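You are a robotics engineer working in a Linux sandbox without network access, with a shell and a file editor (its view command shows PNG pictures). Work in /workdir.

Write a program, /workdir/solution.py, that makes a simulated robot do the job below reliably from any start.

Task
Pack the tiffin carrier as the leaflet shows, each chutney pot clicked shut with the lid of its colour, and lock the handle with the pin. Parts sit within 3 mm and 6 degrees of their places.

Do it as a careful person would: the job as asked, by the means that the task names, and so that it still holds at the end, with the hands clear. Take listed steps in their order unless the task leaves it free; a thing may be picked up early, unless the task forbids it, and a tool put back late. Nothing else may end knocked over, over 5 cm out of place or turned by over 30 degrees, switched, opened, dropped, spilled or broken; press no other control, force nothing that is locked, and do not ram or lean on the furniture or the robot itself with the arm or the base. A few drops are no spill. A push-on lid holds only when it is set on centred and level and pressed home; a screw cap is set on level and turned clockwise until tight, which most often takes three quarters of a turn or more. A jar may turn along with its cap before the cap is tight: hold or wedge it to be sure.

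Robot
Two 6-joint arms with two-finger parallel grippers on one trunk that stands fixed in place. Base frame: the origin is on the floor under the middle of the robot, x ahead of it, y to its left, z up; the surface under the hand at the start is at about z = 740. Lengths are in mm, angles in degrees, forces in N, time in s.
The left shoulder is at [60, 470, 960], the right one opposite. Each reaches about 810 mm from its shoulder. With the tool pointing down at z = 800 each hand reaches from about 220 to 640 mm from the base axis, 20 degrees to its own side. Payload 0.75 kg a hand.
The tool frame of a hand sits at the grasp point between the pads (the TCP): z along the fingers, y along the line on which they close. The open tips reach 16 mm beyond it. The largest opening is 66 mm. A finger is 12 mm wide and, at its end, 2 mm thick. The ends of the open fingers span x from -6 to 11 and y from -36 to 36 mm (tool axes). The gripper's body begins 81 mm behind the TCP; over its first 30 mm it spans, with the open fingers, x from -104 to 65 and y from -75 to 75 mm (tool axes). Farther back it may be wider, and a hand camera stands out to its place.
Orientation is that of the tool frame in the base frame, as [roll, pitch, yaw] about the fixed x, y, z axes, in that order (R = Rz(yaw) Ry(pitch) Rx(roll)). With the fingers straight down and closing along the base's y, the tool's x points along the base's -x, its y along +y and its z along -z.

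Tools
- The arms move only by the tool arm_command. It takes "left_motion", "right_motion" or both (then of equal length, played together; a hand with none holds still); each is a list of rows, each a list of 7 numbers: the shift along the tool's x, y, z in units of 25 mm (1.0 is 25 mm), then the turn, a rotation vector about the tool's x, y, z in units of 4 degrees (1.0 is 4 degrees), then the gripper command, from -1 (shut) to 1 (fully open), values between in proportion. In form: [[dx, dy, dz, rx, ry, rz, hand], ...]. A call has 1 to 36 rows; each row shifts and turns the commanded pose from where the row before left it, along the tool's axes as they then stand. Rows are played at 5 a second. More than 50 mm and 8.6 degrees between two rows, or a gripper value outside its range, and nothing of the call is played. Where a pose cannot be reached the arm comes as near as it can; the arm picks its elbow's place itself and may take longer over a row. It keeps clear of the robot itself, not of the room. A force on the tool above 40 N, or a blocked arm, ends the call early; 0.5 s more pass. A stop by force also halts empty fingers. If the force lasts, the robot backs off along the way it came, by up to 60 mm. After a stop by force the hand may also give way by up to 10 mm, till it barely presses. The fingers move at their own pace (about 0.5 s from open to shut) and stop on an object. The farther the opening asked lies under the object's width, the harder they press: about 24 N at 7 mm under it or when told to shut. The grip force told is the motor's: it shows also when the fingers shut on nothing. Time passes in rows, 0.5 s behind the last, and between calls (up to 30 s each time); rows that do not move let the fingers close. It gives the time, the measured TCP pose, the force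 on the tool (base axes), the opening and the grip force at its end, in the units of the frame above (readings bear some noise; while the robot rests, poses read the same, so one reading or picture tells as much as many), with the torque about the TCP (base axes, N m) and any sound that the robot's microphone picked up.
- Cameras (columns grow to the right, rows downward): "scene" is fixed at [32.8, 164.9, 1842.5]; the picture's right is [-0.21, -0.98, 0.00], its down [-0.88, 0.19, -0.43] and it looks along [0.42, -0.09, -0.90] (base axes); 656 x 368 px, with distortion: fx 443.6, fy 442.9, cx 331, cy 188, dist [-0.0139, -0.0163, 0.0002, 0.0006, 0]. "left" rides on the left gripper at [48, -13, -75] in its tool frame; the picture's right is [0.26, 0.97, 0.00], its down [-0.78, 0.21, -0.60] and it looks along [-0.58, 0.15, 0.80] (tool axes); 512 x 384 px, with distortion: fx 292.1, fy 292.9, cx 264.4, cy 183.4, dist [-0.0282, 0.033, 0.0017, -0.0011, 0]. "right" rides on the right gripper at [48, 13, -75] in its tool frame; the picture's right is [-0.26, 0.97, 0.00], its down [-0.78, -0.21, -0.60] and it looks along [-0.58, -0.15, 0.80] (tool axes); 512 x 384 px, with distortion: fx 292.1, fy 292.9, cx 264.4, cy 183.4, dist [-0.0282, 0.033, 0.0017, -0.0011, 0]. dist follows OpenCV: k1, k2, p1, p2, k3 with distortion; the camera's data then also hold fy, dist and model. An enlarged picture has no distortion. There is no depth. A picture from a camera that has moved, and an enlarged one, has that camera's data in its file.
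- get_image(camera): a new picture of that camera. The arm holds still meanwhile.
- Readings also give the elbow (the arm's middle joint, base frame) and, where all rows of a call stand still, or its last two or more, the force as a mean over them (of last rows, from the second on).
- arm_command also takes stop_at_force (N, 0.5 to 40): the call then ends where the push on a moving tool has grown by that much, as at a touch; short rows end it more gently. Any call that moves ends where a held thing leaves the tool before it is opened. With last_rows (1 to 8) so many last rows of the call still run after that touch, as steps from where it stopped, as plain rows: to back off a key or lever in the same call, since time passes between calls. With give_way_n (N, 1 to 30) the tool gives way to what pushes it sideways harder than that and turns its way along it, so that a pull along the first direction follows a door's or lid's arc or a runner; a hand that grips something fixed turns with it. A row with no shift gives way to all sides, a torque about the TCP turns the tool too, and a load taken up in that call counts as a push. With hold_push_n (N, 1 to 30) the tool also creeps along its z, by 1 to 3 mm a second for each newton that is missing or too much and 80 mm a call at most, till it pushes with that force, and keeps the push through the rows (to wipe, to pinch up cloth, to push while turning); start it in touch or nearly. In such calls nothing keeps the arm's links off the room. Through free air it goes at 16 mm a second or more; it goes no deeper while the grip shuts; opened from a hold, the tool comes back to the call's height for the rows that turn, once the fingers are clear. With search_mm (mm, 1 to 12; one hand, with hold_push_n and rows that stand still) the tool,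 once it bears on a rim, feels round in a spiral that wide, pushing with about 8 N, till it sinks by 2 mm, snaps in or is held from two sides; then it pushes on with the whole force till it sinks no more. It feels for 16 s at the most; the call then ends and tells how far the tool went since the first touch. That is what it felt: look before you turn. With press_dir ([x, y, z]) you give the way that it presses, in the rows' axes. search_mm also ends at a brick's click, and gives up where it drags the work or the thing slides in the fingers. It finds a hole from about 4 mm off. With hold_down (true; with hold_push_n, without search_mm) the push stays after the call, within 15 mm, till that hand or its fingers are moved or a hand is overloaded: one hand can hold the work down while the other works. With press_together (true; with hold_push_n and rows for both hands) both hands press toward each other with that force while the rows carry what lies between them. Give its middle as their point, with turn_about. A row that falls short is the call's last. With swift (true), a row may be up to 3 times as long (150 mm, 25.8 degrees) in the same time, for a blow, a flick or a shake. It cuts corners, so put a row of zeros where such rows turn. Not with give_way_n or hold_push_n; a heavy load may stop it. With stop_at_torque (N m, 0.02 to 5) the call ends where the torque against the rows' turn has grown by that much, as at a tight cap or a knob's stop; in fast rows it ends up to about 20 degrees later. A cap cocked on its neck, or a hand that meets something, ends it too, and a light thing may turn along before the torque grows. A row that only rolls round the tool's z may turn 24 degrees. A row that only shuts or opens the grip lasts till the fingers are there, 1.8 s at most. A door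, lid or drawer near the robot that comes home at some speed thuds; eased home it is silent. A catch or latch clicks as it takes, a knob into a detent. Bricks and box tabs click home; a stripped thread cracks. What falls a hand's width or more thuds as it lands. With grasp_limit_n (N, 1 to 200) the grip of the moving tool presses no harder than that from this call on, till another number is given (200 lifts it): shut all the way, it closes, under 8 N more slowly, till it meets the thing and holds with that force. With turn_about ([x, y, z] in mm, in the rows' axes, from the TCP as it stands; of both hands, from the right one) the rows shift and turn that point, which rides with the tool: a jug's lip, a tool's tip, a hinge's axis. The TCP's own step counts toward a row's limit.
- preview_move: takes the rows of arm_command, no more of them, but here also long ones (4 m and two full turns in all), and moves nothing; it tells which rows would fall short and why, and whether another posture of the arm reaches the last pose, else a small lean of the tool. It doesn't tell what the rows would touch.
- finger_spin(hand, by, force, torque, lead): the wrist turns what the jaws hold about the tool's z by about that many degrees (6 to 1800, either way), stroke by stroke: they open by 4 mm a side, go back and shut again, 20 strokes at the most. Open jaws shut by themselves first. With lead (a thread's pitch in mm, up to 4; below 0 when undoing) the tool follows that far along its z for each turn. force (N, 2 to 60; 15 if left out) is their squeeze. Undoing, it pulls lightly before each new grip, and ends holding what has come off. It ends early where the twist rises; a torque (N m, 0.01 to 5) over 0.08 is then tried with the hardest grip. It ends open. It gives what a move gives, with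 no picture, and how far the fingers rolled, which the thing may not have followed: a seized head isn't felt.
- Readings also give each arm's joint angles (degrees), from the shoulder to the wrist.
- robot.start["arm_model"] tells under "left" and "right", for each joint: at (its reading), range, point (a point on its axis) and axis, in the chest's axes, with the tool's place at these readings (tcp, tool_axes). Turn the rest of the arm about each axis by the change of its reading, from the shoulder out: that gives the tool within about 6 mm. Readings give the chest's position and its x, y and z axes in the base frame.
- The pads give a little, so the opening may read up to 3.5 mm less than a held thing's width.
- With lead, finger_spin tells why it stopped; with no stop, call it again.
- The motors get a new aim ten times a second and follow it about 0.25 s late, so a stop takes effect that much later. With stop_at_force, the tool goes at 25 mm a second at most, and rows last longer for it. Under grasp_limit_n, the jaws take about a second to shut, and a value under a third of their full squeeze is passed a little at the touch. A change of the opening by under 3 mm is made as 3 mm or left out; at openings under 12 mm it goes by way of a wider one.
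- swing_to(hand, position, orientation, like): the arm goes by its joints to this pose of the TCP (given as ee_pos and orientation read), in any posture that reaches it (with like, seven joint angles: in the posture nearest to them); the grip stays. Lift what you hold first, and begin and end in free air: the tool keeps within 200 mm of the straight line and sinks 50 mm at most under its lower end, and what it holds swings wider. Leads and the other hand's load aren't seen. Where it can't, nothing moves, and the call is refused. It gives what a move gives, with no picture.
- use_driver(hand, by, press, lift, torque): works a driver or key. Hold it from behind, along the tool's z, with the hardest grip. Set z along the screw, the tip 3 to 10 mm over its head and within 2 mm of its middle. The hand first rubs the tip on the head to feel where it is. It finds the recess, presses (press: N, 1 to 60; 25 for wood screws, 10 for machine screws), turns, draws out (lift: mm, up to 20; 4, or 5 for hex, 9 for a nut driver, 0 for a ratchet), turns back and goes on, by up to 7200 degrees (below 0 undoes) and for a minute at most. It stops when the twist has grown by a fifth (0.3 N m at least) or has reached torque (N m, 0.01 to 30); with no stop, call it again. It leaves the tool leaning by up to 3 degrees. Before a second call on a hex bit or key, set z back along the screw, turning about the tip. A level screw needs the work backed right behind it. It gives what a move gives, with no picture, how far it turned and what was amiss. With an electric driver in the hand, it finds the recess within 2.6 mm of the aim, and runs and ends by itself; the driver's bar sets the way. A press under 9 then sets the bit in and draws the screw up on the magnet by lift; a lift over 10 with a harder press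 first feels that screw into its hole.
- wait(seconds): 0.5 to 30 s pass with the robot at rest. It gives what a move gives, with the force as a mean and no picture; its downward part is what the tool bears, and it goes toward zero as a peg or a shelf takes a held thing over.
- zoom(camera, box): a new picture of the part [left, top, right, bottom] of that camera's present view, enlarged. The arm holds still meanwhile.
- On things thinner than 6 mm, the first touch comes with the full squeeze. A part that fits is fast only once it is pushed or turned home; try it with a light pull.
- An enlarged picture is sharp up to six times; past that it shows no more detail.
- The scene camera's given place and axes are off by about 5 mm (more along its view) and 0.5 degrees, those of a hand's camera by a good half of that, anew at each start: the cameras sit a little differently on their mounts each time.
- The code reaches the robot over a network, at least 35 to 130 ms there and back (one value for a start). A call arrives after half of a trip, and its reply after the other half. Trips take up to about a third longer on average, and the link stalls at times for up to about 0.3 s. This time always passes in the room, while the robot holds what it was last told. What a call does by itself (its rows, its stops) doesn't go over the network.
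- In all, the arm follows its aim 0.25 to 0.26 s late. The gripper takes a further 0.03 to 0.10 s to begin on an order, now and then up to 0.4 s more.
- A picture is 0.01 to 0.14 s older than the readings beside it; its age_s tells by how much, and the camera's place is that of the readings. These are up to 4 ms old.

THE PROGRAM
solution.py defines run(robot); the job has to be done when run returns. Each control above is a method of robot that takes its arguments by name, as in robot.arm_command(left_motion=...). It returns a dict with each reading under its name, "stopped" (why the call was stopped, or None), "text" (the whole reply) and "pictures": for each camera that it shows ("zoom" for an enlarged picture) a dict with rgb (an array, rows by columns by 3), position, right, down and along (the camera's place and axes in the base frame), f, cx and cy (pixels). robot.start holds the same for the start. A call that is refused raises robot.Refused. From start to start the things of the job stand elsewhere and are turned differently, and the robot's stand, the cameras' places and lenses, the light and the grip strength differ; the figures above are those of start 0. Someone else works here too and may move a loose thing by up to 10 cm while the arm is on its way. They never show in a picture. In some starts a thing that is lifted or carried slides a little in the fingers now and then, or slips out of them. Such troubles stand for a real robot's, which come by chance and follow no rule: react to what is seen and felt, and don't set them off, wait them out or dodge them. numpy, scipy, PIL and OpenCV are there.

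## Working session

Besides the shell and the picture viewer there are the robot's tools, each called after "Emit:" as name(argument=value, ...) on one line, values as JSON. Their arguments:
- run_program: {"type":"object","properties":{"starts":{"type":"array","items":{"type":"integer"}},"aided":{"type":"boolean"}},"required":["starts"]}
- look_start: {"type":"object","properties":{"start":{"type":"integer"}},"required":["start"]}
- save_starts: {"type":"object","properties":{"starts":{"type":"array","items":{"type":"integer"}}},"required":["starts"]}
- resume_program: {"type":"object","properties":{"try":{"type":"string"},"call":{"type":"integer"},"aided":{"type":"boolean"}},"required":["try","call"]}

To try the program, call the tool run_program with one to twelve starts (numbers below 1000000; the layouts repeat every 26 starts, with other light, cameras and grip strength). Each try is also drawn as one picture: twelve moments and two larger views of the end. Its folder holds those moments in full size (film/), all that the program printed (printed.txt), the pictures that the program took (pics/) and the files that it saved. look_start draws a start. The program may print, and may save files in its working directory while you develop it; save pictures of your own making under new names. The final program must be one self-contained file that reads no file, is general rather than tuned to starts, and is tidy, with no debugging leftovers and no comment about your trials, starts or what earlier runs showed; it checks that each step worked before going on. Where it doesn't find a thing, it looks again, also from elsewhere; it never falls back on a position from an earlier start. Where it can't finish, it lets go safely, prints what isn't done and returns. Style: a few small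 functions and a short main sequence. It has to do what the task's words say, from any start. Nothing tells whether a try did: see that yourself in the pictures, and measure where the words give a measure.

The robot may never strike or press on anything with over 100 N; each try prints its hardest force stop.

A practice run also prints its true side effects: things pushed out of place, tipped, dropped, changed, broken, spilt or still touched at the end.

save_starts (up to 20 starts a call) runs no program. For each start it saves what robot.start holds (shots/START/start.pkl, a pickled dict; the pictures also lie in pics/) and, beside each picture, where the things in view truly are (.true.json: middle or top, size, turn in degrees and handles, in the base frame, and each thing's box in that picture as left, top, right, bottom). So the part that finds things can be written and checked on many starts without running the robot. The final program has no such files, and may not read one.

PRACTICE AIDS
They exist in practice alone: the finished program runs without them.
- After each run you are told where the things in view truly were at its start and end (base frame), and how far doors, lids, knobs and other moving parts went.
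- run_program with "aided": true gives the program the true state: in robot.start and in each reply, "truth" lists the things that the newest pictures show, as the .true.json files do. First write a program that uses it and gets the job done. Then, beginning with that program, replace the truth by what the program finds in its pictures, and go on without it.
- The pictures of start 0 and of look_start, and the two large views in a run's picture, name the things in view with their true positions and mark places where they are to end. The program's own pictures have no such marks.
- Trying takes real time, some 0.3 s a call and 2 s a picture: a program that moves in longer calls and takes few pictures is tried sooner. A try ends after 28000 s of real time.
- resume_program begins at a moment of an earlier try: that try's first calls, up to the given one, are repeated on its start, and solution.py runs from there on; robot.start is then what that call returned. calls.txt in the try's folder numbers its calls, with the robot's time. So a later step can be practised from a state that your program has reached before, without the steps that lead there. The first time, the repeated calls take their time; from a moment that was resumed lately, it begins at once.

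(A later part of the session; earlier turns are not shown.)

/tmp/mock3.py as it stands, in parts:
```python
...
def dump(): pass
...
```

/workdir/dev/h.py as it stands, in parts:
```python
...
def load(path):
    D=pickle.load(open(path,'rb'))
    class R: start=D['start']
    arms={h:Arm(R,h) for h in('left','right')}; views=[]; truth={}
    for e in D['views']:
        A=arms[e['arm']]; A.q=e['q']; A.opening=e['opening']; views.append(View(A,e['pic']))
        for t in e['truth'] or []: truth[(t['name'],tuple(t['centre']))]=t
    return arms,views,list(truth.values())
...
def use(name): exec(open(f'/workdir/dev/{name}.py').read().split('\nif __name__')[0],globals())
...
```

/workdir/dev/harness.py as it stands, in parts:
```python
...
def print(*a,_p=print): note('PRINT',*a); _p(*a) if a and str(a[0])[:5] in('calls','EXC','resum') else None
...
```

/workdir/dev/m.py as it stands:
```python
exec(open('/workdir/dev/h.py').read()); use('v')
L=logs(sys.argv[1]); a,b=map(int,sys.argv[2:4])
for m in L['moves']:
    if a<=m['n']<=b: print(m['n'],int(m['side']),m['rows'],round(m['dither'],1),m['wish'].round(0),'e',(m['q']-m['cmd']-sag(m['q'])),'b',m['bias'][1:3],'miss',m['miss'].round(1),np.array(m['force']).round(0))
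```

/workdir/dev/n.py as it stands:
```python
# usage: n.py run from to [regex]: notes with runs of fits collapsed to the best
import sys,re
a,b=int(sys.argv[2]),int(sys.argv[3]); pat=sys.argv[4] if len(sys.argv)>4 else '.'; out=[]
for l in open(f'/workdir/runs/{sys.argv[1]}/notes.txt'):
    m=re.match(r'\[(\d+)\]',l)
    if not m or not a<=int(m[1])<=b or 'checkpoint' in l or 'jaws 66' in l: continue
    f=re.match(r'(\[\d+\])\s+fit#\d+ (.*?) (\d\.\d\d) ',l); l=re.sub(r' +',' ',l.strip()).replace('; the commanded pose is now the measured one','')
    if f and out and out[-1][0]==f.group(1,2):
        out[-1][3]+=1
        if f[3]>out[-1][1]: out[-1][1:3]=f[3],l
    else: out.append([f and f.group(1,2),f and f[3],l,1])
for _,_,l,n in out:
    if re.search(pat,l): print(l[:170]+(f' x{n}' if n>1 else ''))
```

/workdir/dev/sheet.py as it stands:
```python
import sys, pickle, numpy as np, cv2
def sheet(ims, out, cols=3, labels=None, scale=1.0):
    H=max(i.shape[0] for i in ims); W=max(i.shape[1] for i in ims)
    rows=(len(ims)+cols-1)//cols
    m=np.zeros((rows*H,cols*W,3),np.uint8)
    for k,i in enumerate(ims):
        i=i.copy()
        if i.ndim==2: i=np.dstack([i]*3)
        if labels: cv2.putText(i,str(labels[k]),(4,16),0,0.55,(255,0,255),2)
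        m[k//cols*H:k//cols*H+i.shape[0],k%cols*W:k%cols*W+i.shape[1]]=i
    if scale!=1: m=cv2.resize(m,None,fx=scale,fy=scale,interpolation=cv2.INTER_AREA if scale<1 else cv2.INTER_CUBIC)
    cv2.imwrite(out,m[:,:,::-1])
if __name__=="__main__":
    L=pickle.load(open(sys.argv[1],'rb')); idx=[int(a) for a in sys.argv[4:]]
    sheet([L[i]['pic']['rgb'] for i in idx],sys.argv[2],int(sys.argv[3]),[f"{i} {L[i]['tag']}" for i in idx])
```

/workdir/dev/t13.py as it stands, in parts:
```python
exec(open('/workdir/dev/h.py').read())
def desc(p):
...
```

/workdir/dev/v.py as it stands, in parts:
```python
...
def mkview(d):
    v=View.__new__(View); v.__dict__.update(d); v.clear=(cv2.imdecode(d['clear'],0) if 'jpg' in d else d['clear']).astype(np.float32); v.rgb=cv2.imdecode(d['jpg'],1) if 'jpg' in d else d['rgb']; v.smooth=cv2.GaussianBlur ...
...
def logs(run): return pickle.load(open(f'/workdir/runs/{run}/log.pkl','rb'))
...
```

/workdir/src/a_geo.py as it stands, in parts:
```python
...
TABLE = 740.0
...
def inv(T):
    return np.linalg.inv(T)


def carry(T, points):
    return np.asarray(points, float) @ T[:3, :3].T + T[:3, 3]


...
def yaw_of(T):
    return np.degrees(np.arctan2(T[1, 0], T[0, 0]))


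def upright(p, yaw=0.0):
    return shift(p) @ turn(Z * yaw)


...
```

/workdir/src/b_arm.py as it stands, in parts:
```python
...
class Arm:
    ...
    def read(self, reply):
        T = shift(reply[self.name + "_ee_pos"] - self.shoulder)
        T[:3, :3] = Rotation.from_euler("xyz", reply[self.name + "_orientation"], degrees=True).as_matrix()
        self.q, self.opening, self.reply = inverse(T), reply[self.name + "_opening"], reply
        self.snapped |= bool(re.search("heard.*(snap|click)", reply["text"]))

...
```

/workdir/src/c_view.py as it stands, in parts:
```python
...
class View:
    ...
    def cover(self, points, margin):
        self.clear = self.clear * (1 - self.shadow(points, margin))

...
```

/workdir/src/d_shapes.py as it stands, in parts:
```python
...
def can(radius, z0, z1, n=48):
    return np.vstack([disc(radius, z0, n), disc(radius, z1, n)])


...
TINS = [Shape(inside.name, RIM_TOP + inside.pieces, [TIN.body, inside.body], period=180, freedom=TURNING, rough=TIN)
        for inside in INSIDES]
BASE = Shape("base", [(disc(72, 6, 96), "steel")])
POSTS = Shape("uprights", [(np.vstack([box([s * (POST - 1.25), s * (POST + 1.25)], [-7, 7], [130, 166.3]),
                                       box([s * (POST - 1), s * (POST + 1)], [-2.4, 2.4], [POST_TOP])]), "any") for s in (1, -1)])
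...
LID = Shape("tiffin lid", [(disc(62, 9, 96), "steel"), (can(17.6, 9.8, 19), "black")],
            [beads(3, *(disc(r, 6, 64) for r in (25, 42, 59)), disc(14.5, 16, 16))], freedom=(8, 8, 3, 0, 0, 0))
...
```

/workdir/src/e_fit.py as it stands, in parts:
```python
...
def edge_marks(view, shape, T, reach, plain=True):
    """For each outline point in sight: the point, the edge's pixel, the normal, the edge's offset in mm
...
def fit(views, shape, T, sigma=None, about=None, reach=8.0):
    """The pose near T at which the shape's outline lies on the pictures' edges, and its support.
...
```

View /workdir/tmp/a.png

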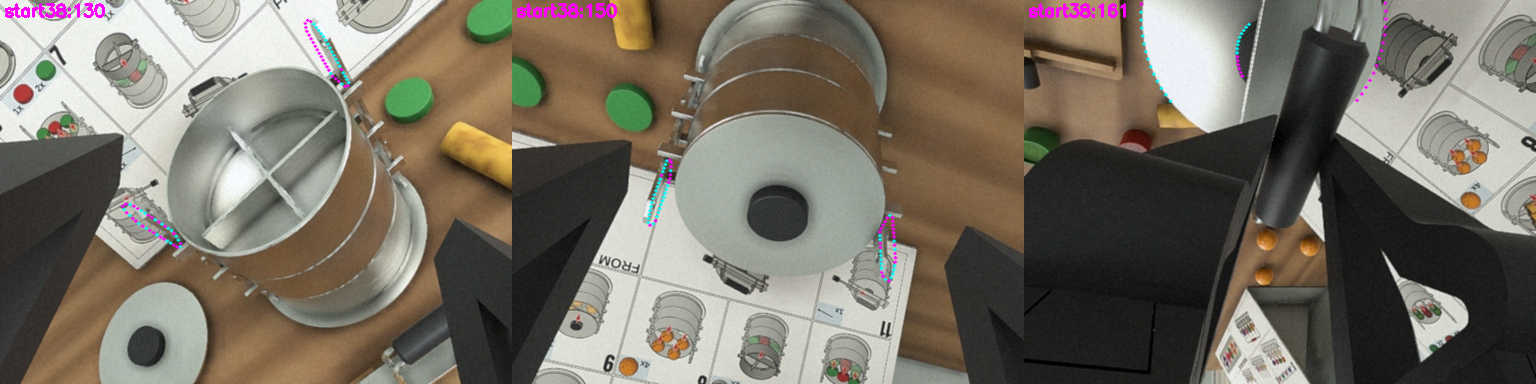

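```bash
cd /workdir && python3 dev/n.py 028_start33 258 281 | cut -c1-120; python3 dev/m.py 028_start33 274 280 | cut -c1-150; echo; python3 dev/n.py 028_start38 104 140 | cut -c1-120;  python3 dev/m.py 028_start38 126 132| cut -c1-150; echo; python3 dev/n.py 028_start63 0 400 'PLAN|SEEN|lower|SLIDE|PRINT' | cut -c1-150
```

```text
[261] fit#93 tiffin lid 0.92 [0.1 0.2 0. ] [0. 0. 0.]
[264] fit#94 tiffin lid 0.88 [-0.3 -0.4 0.1] [0. 0. 0.]
[266] jaws 0.00 -> 34.60 F 33.20 miss [-0. -0.8 1.5] [ 0.1 -0.6 1.4]
[269] fit#95 tiffin lid hand 0.76 [ 0.5 0.3 -0.6] [-0.7 -2.2 -0.2]
[274] fit#115 tiffin lid hand 0.71 [2. 0.9 1.3] [ 1. 1.3 -0.7] x61
[274] fit#157 quartered tin 0.00 [ 0. 0. -0.] [0. 0. 0.]
[276] fit#158 tiffin lid hand 0.62 [-0.1 0.1 0.2] [ 1. 0.7 -0.2]
[276] fit#159 quartered tin 0.00 [ 0. 0. -0.] [0. 0. 0.]
[280] lower calls 4 [2.6 1.8 3.8]
[281] jaws 39.00 -> 39.10 F 0.00 miss [-4.5 -1.6 -8.3] [-1.6 -0.3 -6.6]
275 1 30 1.4 [-47.  40.  57.  19.  80. -82.] e [ 0.02  0.25 -0.28 -0.17  0.51 -0.05] b [ 0.04 -0.09] miss [ 0.4 -0.7  1.2] [-4.  4. -3.]
277 1 21 1.4 [-47.  40.  58.  19.  78. -83.] e [ 0.04  0.04  0.03 -0.07  0.26  0.04] b [ 0.04 -0.09] miss [ 0.2 -1.2  0.7] [-2.  2. -3.]
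278 1 20 1.4 [-47.  40.  58.  19.  78. -83.] e [ 0.12  0.09 -0.04 -0.23 -0.14  0.05] b [ 0.   -0.06] miss [-1.1  0.4  0.6] [ 2. -2. -2.]
279 1 20 1.4 [-47.  40.  58.  19.  78. -83.] e [ 0.02  0.18 -0.17 -0.17  0.24 -0.08] b [-0.04 -0.02] miss [0.4 0.2 0.5] [-2.  2. -2.]
280 1 23 1.4 [-47.  41.  60.  18.  76. -83.] e [ 0.39 -0.49 -0.56  0.21  0.25  0.24] b [-0.04 -0.02] miss [-4.5 -1.6 -8.3] [ 2. -2.  3.]

[107] fit#20 three-well tin 0.81 [1. 0.1 0.1] [0. 0. 0.3]
[111] fit#21 three-well tin 0.74 [ 0.2 -0. -0.1] [ 0. 0. -0.3]
[113] jaws 0.00 -> 2.40 F 30.10 miss [-0.5 -0.3 -0.7] [-2. -0. -0.8]
[116] fit#60 three-well tin hand 0.75 [-0.8 -1.1 0.8] [-1.7 -1.2 -0.5] x61
[122] fit#83 three-well tin hand 0.67 [-0.1 -0.1 -0. ] [ 0.3 0.3 -0.1]
[122] fit#84 ribbed tin 0.46 [-0.2 0.2 -0. ] [0. 0. 0.1]
[124] fit#85 three-well tin hand 0.61 [-0.7 -0.4 0.1] [-0.3 1.4 -0.2]
[124] fit#86 ribbed tin 0.68 [ 0.3 0.5 -0. ] [0. 0. 0.]
[131] lower calls 7 [ 0.4 0.9 -1.3]
[132] jaws 12.00 -> 12.40 F 0.00 miss [-1.4 0.2 -2.6] [-1.5 0.3 -2.7]
[137] fit#87 three-well tin 0.88 [-2.9 1.5 2.2] [ 1.6 -1.4 -0.4] x2
[137] fit#89 uprights 0.39 [-0.5 -0. 0. ] [ 0. 0. -0.1] x5
[140] fit#94 three-well tin 0.59 [-0.5 0.1 0.4] [ 0. 0. -0.4]
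[140] fit#99 uprights 0.53 [-0.1 1.1 0. ] [0. 0. 0.] x5
[140] SEEN three-well tin [-5.1 0. 1.9] [ 0. 0. -0.5] 0.88 misfit 2.83 in carrier [-4.8 0.5] [([2.0, 1.0, 74.0], 0.0, 2)
[140] SLIDE three-well tin [-5.1 0. 0. ]
126 1 20 1.4 [-38.  42.  48.  -4.  92.  44.] e [ 0.04  0.39 -0.09  0.13  0.12 -0.07] b [-0.16 -0.13] miss [-0.6 -0.5  1. ] [ 1.  0. -3.]
127 1 20 1.4 [-38.  42.  48.  -4.  92.  44.] e [ 0.07  0.49  0.   -0.03  0.21  0.07] b [-0.25 -0.04] miss [ 0.3 -0.5  2. ] [ 1. -1. -2.]
128 1 20 1.4 [-38.  42.  48.  -4.  92.  44.] e [-0.01  0.39 -0.08  0.01  0.31 -0.09] b [-0.33 -0.03] miss [ 0.7  0.2 -0.1] [-7.  5. -5.]
129 1 22 1.4 [-38.  42.  51.  -4.  89.  44.] e [ 0.11  0.32 -0.32  0.09  0.25 -0.02] b [-0.33 -0.03] miss [-1.1 -0.2 -1.9] [ 0.  1. -2.]
130 1 31 1.4 [-38.  45.  59.  -4.  78.  44.] e [ 0.09  0.23 -0.22 -0.01  0.36 -0.14] b [-0.33 -0.03] miss [-0.6 -0.1 -2.3] [-6.  5. -3.]
131 1 23 1.4 [-38.  46.  60.  -4.  76.  44.] e [ 0.16  0.22 -0.28 -0.1   0.24  0.04] b [-0.33 -0.03] miss [-1.4  0.2 -2.6] [ 2.  0. -3.]

[69] PLAN ribbed tin left 0.06 l0 t0 d0 [407.1 325.2 739.9] -> [544.7 151.9 746. ]
[96] lower calls 8 [-0.7 -0.1 1.9]
[105] SEEN ribbed tin [0.1 1.5 0.6] [0. 0. 0.5] 0.89 misfit 0.81 in carrier [0.1 1.5] [([1.0, 0.0, 30.0], 0.0, 0)]
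[105] PLAN three-well tin left 0.05 l0 t0 d0 [414. 529.6 740.1] -> [544.5 151.4 788.9]
[131] lower calls 5 [-0.8 0.8 -2.3]
[140] SEEN three-well tin [2.1 0.4 0.4] [ 0. 0. -0.1] 0.91 misfit 1.29 in carrier [2.2 1.1] [([2.0, 1.0, 72.0], 0.0, 0)]
[140] SLIDE three-well tin [2.1 0.4 0. ]
[161] SEEN three-well tin [0.1 1.4 0.6] [ 0. 0. -0.2] 0.90 misfit 1.14 in carrier [0.1 2.2] [([1.0, 1.0, 72.0], 0.0, 0)]
[161] SLIDE three-well tin [0.1 1.4 0. ]
[181] SEEN three-well tin [0.4 1.1 0.7] [0. 0. 0.3] 0.93 misfit 1.04 in carrier [0.4 1.9] [([1.0, 1.0, 72.0], 0.0, 0)]
[181] PLAN quartered tin left 0.55 l-25 t0 d0 [726.6 484.9 739.9] -> [543.4 152.1 830.7]
[211] lower calls 9 [-0.2 2. 1.7]
[220] SEEN quartered tin [-3.5 -0.1 2.3] [-1.5 5.5 1. ] 0.79 misfit 2.05 in carrier [-3.3 0.9] [([1.0, 0.0, 116.0], 0.0, 4)]
[220] PLAN quartered tin left 0.06 l0 t0 d0 [545.3 151.1 833. ] -> [545.3 154.7 830.7]
[247] lower calls 5 [-1.4 -0. -0.8]
[256] SEEN quartered tin [ 0.2 0.6 -0.3] [0. 0. 0.2] 0.84 misfit 0.88 in carrier [0.5 1.6] [([1.0, -1.0, 114.0], -1.0, 0)]
[256] PLAN tiffin lid left 0.09 l10 t0 d0 [567. 310.6 740. ] -> [544.2 153.9 874. ]
[282] lower calls 6 [-0.2 1. -0.2]
[291] SEEN tiffin lid [ 0.4 1.6 -1.5] [0. 0. 0.5] 0.93 misfit 1.05 in carrier [0.6 2.4] [([1.0, 0.0, 142.0], '', 0)]
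[291] SLIDE tiffin lid [0.4 1.6 0. ]
[312] SEEN tiffin lid [-4.3 -2.9 0.2] [ 0. 0. -0.4] 0.94 misfit 2.46 in carrier [-4.1 -2.2] [([1.0, -1.0, 141.0], '', 0)]
[312] SLIDE tiffin lid [-4.3 -2.9 0. ]
[340] SEEN tiffin lid [3.3 2.9 0.6] [0. 0. 0.3] 0.93 misfit 2.14 in carrier [3.5 3.7] [([4.0, 2.0, 141.0], '', 0)]
[340] SLIDE tiffin lid [3.3 2.9 0. ]
[365] SEEN tiffin lid [ 0.6 -0.6 0.8] [ 0. 0. -0.1] 0.94 misfit 0.62 in carrier [0.9 0.1] [([2.0, -1.0, 142.0], '', 0)]
[365] PLAN handle left 0.08 l5 t10 d0 [423.1 121.2 760.7] -> [545.1 154.6 891.1]
[396] lower calls 12 [-0.6 -1.1 -0.2]
```

```bash
cd /workdir && cat > dev/t67.py <<'E'
exec(open('/workdir/dev/h.py').read()); use('v')
# collect (top view, side view, truth) for every inspection of a tin or the lid
out=[]
for d in sorted(glob.glob('/workdir/runs/02[2-8]_*')):
    if not os.path.exists(d+'/log.pkl'): continue
    L=None
    for l in open(d+'/notes.txt'):
        m=re.match(r'\[(\d+)\] SEEN (\S+ tin|tiffin lid) .*in carrier \[(.*?)\] \[\(\[(.*?)\], (.*?), (\d+)\)',l)
        if not m: continue
        L=L or logs(d.split('/')[-1]); n=int(m[1]); side=[f for f in L['fits'] if f['n']==n]
        if not side or side[-1]['name']!='uprights' or side[0]['name']!=m[2]: continue
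        top=[f for f in L['fits'] if n-6<f['n']<n]; top=[f for f in top if f['n']==top[-1]['n']]
        if not top or top[0]['name']!=m[2]: continue
        out.append(dict(run=d.split('/')[-1],n=n,name=m[2],seen=np.array(m[3].split(),float),truth=np.array(m[4].split(','),float),tilt=int(m[6]),
          top=top[0]['views'][0],side=side[0]['views'][0],Ttop=[f for f in top if f['name']==m[2]][-1]['T'],Ttop1=top[0]['T'],Tside=side[0]['T'],C=side[1]['T0'],Cprior=top[0]['T0']))
pickle.dump(out,open('/workdir/tmp/insp.pkl','wb')); print(len(out))
e=np.array([o['seen']-o['truth'][:2] for o in out]); print(e.std(0),e.mean(0),np.sort(abs(e[:,0]))[-12:],np.sort(abs(e[:,1]))[-12:])
E
python3 dev/t67.py
cat > dev/t68.py <<'E'
exec(open('/workdir/dev/h.py').read()); use('v')
D=pickle.load(open('/workdir/tmp/insp.pkl','rb')); SH={s.name:s for s in TINS+[LID]}; R=[]
for o in D:
    v=mkview(o['side']); sh=SH[o['name']]; T=o['Tside']; C=upright([*T[:2,3],TABLE],yaw_of(o['C'])); yaw=2*bool(sh.period)
    T,s=fit([v],sh,T,[2,2,0.5,0,0,yaw],reach=3.0)
    Tt,st=fit([v],sh,T,[3,3,2,3,3,yaw],reach=4.0)
    dz=T[2,3]-o['Cprior'][2,3]; h=T[2,3]-TABLE
    past=copy.copy(v); past.cover(carry(C,can(60,10,h+(9 if sh is LID else 48))),1.0)
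    B,sb=fit([past],BASE,C,[4,4,0.3,0,0,0],reach=7.0); n=len(edge_marks(past,BASE,B,1.0))
    P,sp=fit([v],POSTS,B,[0.7,0.2,0.2,0,0,0.2],reach=1.5)
    rel=lambda C:(inv(C)@T)[:2,3]-o['truth'][:2]
    R.append(np.r_[o['seen']-o['truth'][:2],rel(B),rel(P),sb,n,sp,o['tilt'],np.degrees(np.arccos(Tt[2,2])),st,np.degrees(np.arccos(o['Ttop1'][2,2]))])
R=np.array(R); np.save('/workdir/tmp/R.npy',R)
for k,nm in enumerate(['old x','old y','base x','base y','posts x','posts y']): print(nm,R[:,k].mean().round(2),R[:,k].std().round(2),np.sort(abs(R[:,k]))[-8:])
print('base share',np.sort(R[:,6])[:10],'n',np.sort(R[:,7])[:10])
for nm in SH:
    k=np.array([o['name']==nm for o in D]); ok=k&(R[:,9]<=1); print(nm,'side tilt seated',np.sort(R[ok,10])[-7:],'bad',R[k&~ok][:,[9,10,12]].tolist())
E
python3 dev/t68.py
```

```text
98
[1.32 1.  ] [-0.49  0.25] [1.6 1.8 2.  2.4 2.7 2.8 3.1 3.4 4.3 4.3 5.1 6.8] [1.3 1.4 1.4 1.5 1.6 1.6 1.7 1.7 2.4 2.6 3.3 5.4]
old x -0.49 1.32 [2.7 2.8 3.1 3.4 4.3 4.3 5.1 6.8]
old y 0.25 1.0 [1.6 1.6 1.7 1.7 2.4 2.6 3.3 5.4]
base x -0.27 0.71 [1.12 1.15 1.19 1.36 1.79 2.72 2.86 3.4 ]
base y 1.38 0.8 [2.59 2.61 2.64 2.69 2.76 2.88 3.1  4.91]
posts x -0.29 0.8 [1.22 1.23 1.31 1.36 2.01 2.73 3.53 3.84]
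posts y 1.4 0.8 [2.57 2.62 2.64 2.71 2.77 2.89 3.12 4.9 ]
base share [0.86 0.86 0.88 0.88 0.88 0.89 0.89 0.89 0.9  0.9 ] n [40. 40. 40. 41. 41. 41. 41. 42. 42. 42.]
ribbed tin side tilt seated [0.42 0.43 0.47 0.5  0.51 0.54 0.77] bad []
three-well tin side tilt seated [0.3  0.32 0.33 0.36 0.4  0.46 0.47] bad [[2.0, 2.2927837745759967, 2.0968810154611526], [3.0, 2.6582977218523367, 3.0686795708450116]]
quartered tin side tilt seated [0.27 0.28 0.3  0.35 0.4  0.4  0.46] bad [[4.0, 3.467796388307488, 5.719504134992277]]
tiffin lid side tilt seated [3.2  3.43 3.48 3.61 4.15 4.21 4.71] bad [[2.0, 1.93385144311643, 1.1505325289196258], [5.0, 5.44794432114093, 4.179346318706782], [6.0, 4.527245367877119, 1.1073539099267373], [4.0, 4.347745305291626, 3.3274927750966516]]
```

```bash
cd /workdir && ls && wc -l src/*.py && cat src/j_job.py
```

```text
__pycache__
bak
dev
pics
runs
shots
solution.py
src
start0
tmp
  105 src/a_geo.py
  190 src/b_arm.py
  107 src/c_view.py
  139 src/d_shapes.py
  156 src/e_fit.py
  151 src/f_world.py
  297 src/g_plan.py
  200 src/h_look.py
  251 src/i_hand.py
  180 src/j_job.py
 1776 total


# ---------------------------------------------------------------- the job

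def leaflet(world):
    """The leaflet's steps in their order: which kind of part goes where."""
    carrier, ribbed, wells, quartered = world.things[:4]
    yield TINS[0], Target(shift(Z * SEAT), carrier)
    for y in (LANE, -LANE, 0):
        yield ROLL, Target(shift([0, y, TIN_FLOOR + ROLL.rest]), ribbed, carrier)
    yield TINS[1], Target(shift(Z * PITCH), ribbed, carrier)
    for colour, x in (("green", -WELL), ("green", WELL), ("red", 0)):
        yield POTS[colour], Target(shift([x, 0, TIN_FLOOR]), wells)
    for colour in ("green", "red"):
        for pot in world.of(POTS[colour]):
            yield CAPS[colour], Target(shift(Z * CAP_HEIGHT), pot)
    yield TINS[2], Target(shift(Z * PITCH), wells, carrier)
    for x, y in itertools.product((-QUARTER, QUARTER), repeat=2):
        yield LADDOO, Target(shift([x, y, TIN_FLOOR + LADDOO.rest]), quartered, carrier)
    yield LID, Target(shift(Z * PITCH), quartered, carrier)
    yield HANDLE, Target(shift(Z * HANDLE_HEIGHT), carrier)
    yield PIN, Target(shift(Z * HOLE_HEIGHT), carrier)


def misfit(thing, target, across=None, turned=4.5):
    """How far a thing is from its place: 1 is as far as is let pass."""
    shape, worst = thing.shape, 0.0
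    across = across or (1.9 if shape in TINS else 2.4)
    for off in (inv(pose) @ thing.pose for pose in target.poses()):
        tilt, yaw = np.degrees(np.arccos(np.clip([off[2, 2], abs(off[0, 0])], -1, 1)))
        worst = max(worst, np.hypot(*off[:2, 3]) / across, abs(off[2, 3]) / 3.5,
                    tilt / 4.5 * (shape not in (ROLL, LADDOO, PIN)), yaw / turned * bool(shape.period))
    return worst


def seated(world, thing, target):
    """Whether a part is in its place, a pot's lid with a click; each correction widens what is let pass."""
    if thing.shape in CAPS.values():
        return world.packer.snapped and misfit(thing, target) < 2
    return misfit(thing, target) < 1 + 0.12 * thing.corrections


def inspect(world, arm, thing, target):
    """Measures how a part sits in the carrier; raises Trouble if it is not about in its place."""
    shape, carrier = thing.shape, world.carrier
    view = look_at(world, arm, carry(target.pose(), shape.middle), 240)
    if thing is not world.top():
        sight_stack(world, view, 3.0)
    views, look, yaw = [into_tin(world, view) if shape.small else view], against_steel(shape), 3 * bool(shape.period)
    fitted = lambda T: fit(views, look, T, [4, 4, 3, 3, 3, yaw], reach=7.0)
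    pose, share = fitted(target.pose())
    if shape is PIN and share < 0.58:
        askew = [upright(-POST * X, swing) @ shift((POST - out) * X) for out in range(0, 61, 12) for swing in range(-8, 9, 4)]
        pose, share = max((fitted(target.pose() @ T) for T in askew), key=lambda pair: pair[1])
    if not convincing(shape, share):
        raise Trouble(f"the {thing.name} is not to be seen in its place")
    if pose[2, 2] > np.cos(np.radians(4)):
        pose = fit(views, look, upright(pose[:3, 3], yaw_of(pose)), [3, 3, 2, 0, 0, yaw], reach=4.0)[0]
    thing.pose = pose
    if thing is world.top() and misfit(thing, target, 9) < 1.5:
        world.move_stack(carrier, shift((pose - target.pose())[:3, 3] * [1, 1, 0]) @ carrier.pose)
        sight_posts(world, view, POSTS, [0.3, 1.5, 0, 0, 0, 0.7])
        thing.pose, side = pose, carrier.pose[:3, 1] * np.sign(carrier.pose[:3, 1] @ (arm.shoulder - carrier.pose[:3, 3]))
        view = look_at(world, arm, carrier.pose[:3, 3] + Z * 110, 330, Z + 0.8 * side, 120)
        sight_stack(world, view, 2.0)
        pose = thing.pose
        sight_posts(world, view, POSTS, [1.5, 0.2, 0.2, 0, 0, 0.2])
        thing.pose = pose


def move(world, thing, target):
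    """Makes the next move of a thing: into its place, or to a spot where it can be taken better. Gives the arm."""
    thing.corrections += inside(world, thing.pose)
    shape, goal = thing.shape, target.pose()
    slight = misfit(thing, target, 9, 2 if shape is PIN else 10) < 1 and shape not in (*POTS.values(), *CAPS.values())
    if slight and shape is ROLL:
        coax(world, world.packer, thing, target)
        return world.packer
    if slight:
        thing.pose = shift((thing.pose - goal)[:3, 3] * [1, 1, 0]) @ goal
    plan = best_plan(world, thing, goal, "slide") if slight else plan_for(world, thing, goal)
    if plan.grip is None:
        raise Trouble(f"no grip reaches the {thing.name}")
    arm = plan.arm
    park(world, world.helper if arm is world.packer else world.packer)
    if shape is PIN:
        sight_stack(world, look_at(world, arm, carry(world.top().pose, LID.middle), 240), 3.0)
    if slight:
        slide(world, plan, thing, target)
        return arm
    take(world, plan, thing)
    if plan.target is goal:
        (insert_pin if shape is PIN else put)(world, arm, target)
        thing.pose = target.pose()
    else:
        lay_down(world, arm, plan.target)
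        arm.set_jaws(WIDEST)
        sight(arm.look(), thing)
    return arm


def finish(world, arm, thing, target):
    """Checks a part that lies in the carrier, and clicks it shut if it is a pot's lid."""
    inspect(world, arm, thing, target)
    if thing.shape in CAPS.values() and not arm.snapped and misfit(thing, target) < 2:
        click_shut(world, arm, thing)
        inspect(world, arm, thing, target)
    if seated(world, thing, target):
        thing.pose, thing.packed = upright([*thing.pose[:2, 3], target.pose()[2, 3]], yaw_of(thing.pose)), True


def empty_hand(world, arm):
    """Draws the hand out, and lays what it holds back where it came from, or else where that is easiest."""
    for attempt in range(5):
        try:
            if arm.load and not arm.holding():
                arm.load.pose, arm.load = arm.tool() @ arm.hold, None
            withdraw(arm)
            if arm.load:
                arm.hold = inv(arm.plan.grip.pose) if attempt else arm.hold
                spots = [*free_spots(world, arm.load, arm, attempt), arm.plan.source] if attempt > 1 else [arm.load.home]
                spot = min(spots, key=lambda pose: Plan(world, arm, arm.load, pose, pose, [arm.plan.grip]).risk)
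                lay_down(world, arm, spot, look=not attempt)
            return
        except Trouble as why:
            print(why)


def next_part(world, shape):
    """The loose part of this kind to go on with: one that is in the carrier, else the easiest to get."""
    return min((thing for thing in world.of(shape) if not thing.packed), key=lambda thing: (
        np.inf if thing.pose is None else -1 if inside(world, thing.pose)
        else 300 * thing.troubles + np.linalg.norm(thing.pose[:3, 3] - world.packer.shoulder)))


def pack(world, shape, target):
    """Brings one part of this kind into its place; after trouble it looks again and tries anew."""
    world.packer.snapped, lost = False, None
    for _ in range(20):
        arm, thing = world.packer, lost or next_part(world, shape)
        try:
            if lost or thing.pose is None:
                find_again(world, thing)
                if thing.pose is None or shape.small or not inside(world, thing.pose):
                    find_carrier(world)
                lost, thing = None, next_part(world, shape)
            if thing.pose is None:
                raise Trouble(f"the {thing.name} is not in sight")
            if not seated(world, thing, target):
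                arm = move(world, thing, target)
            if inside(world, thing.pose):
                park(world, world.helper if arm is world.packer else world.packer)
                finish(world, arm, thing, target)
            if thing.packed:
                return
        except Trouble as why:
            print(why)
            lost, thing.troubles = thing, thing.troubles + 1
            for arm in world.arms:
                empty_hand(world, arm)
            if thing.troubles > 7 or any(arm.load for arm in world.arms):
                break
    raise Trouble(f"the {shape.name} could not be packed")


def run(robot):
    world = World(robot)
    try:
        survey(world)
        for shape, target in leaflet(world):
            pack(world, shape, target)
    except Trouble as why:
        print(f"Stopped: {why}. Not packed:", ", ".join(thing.name for thing in world.things if not thing.packed))
    else:
        print("The carrier is packed and its handle is locked.")
    for arm in world.arms:
        try:
            park(world, arm)
        except Trouble as why:
            print(why)
```

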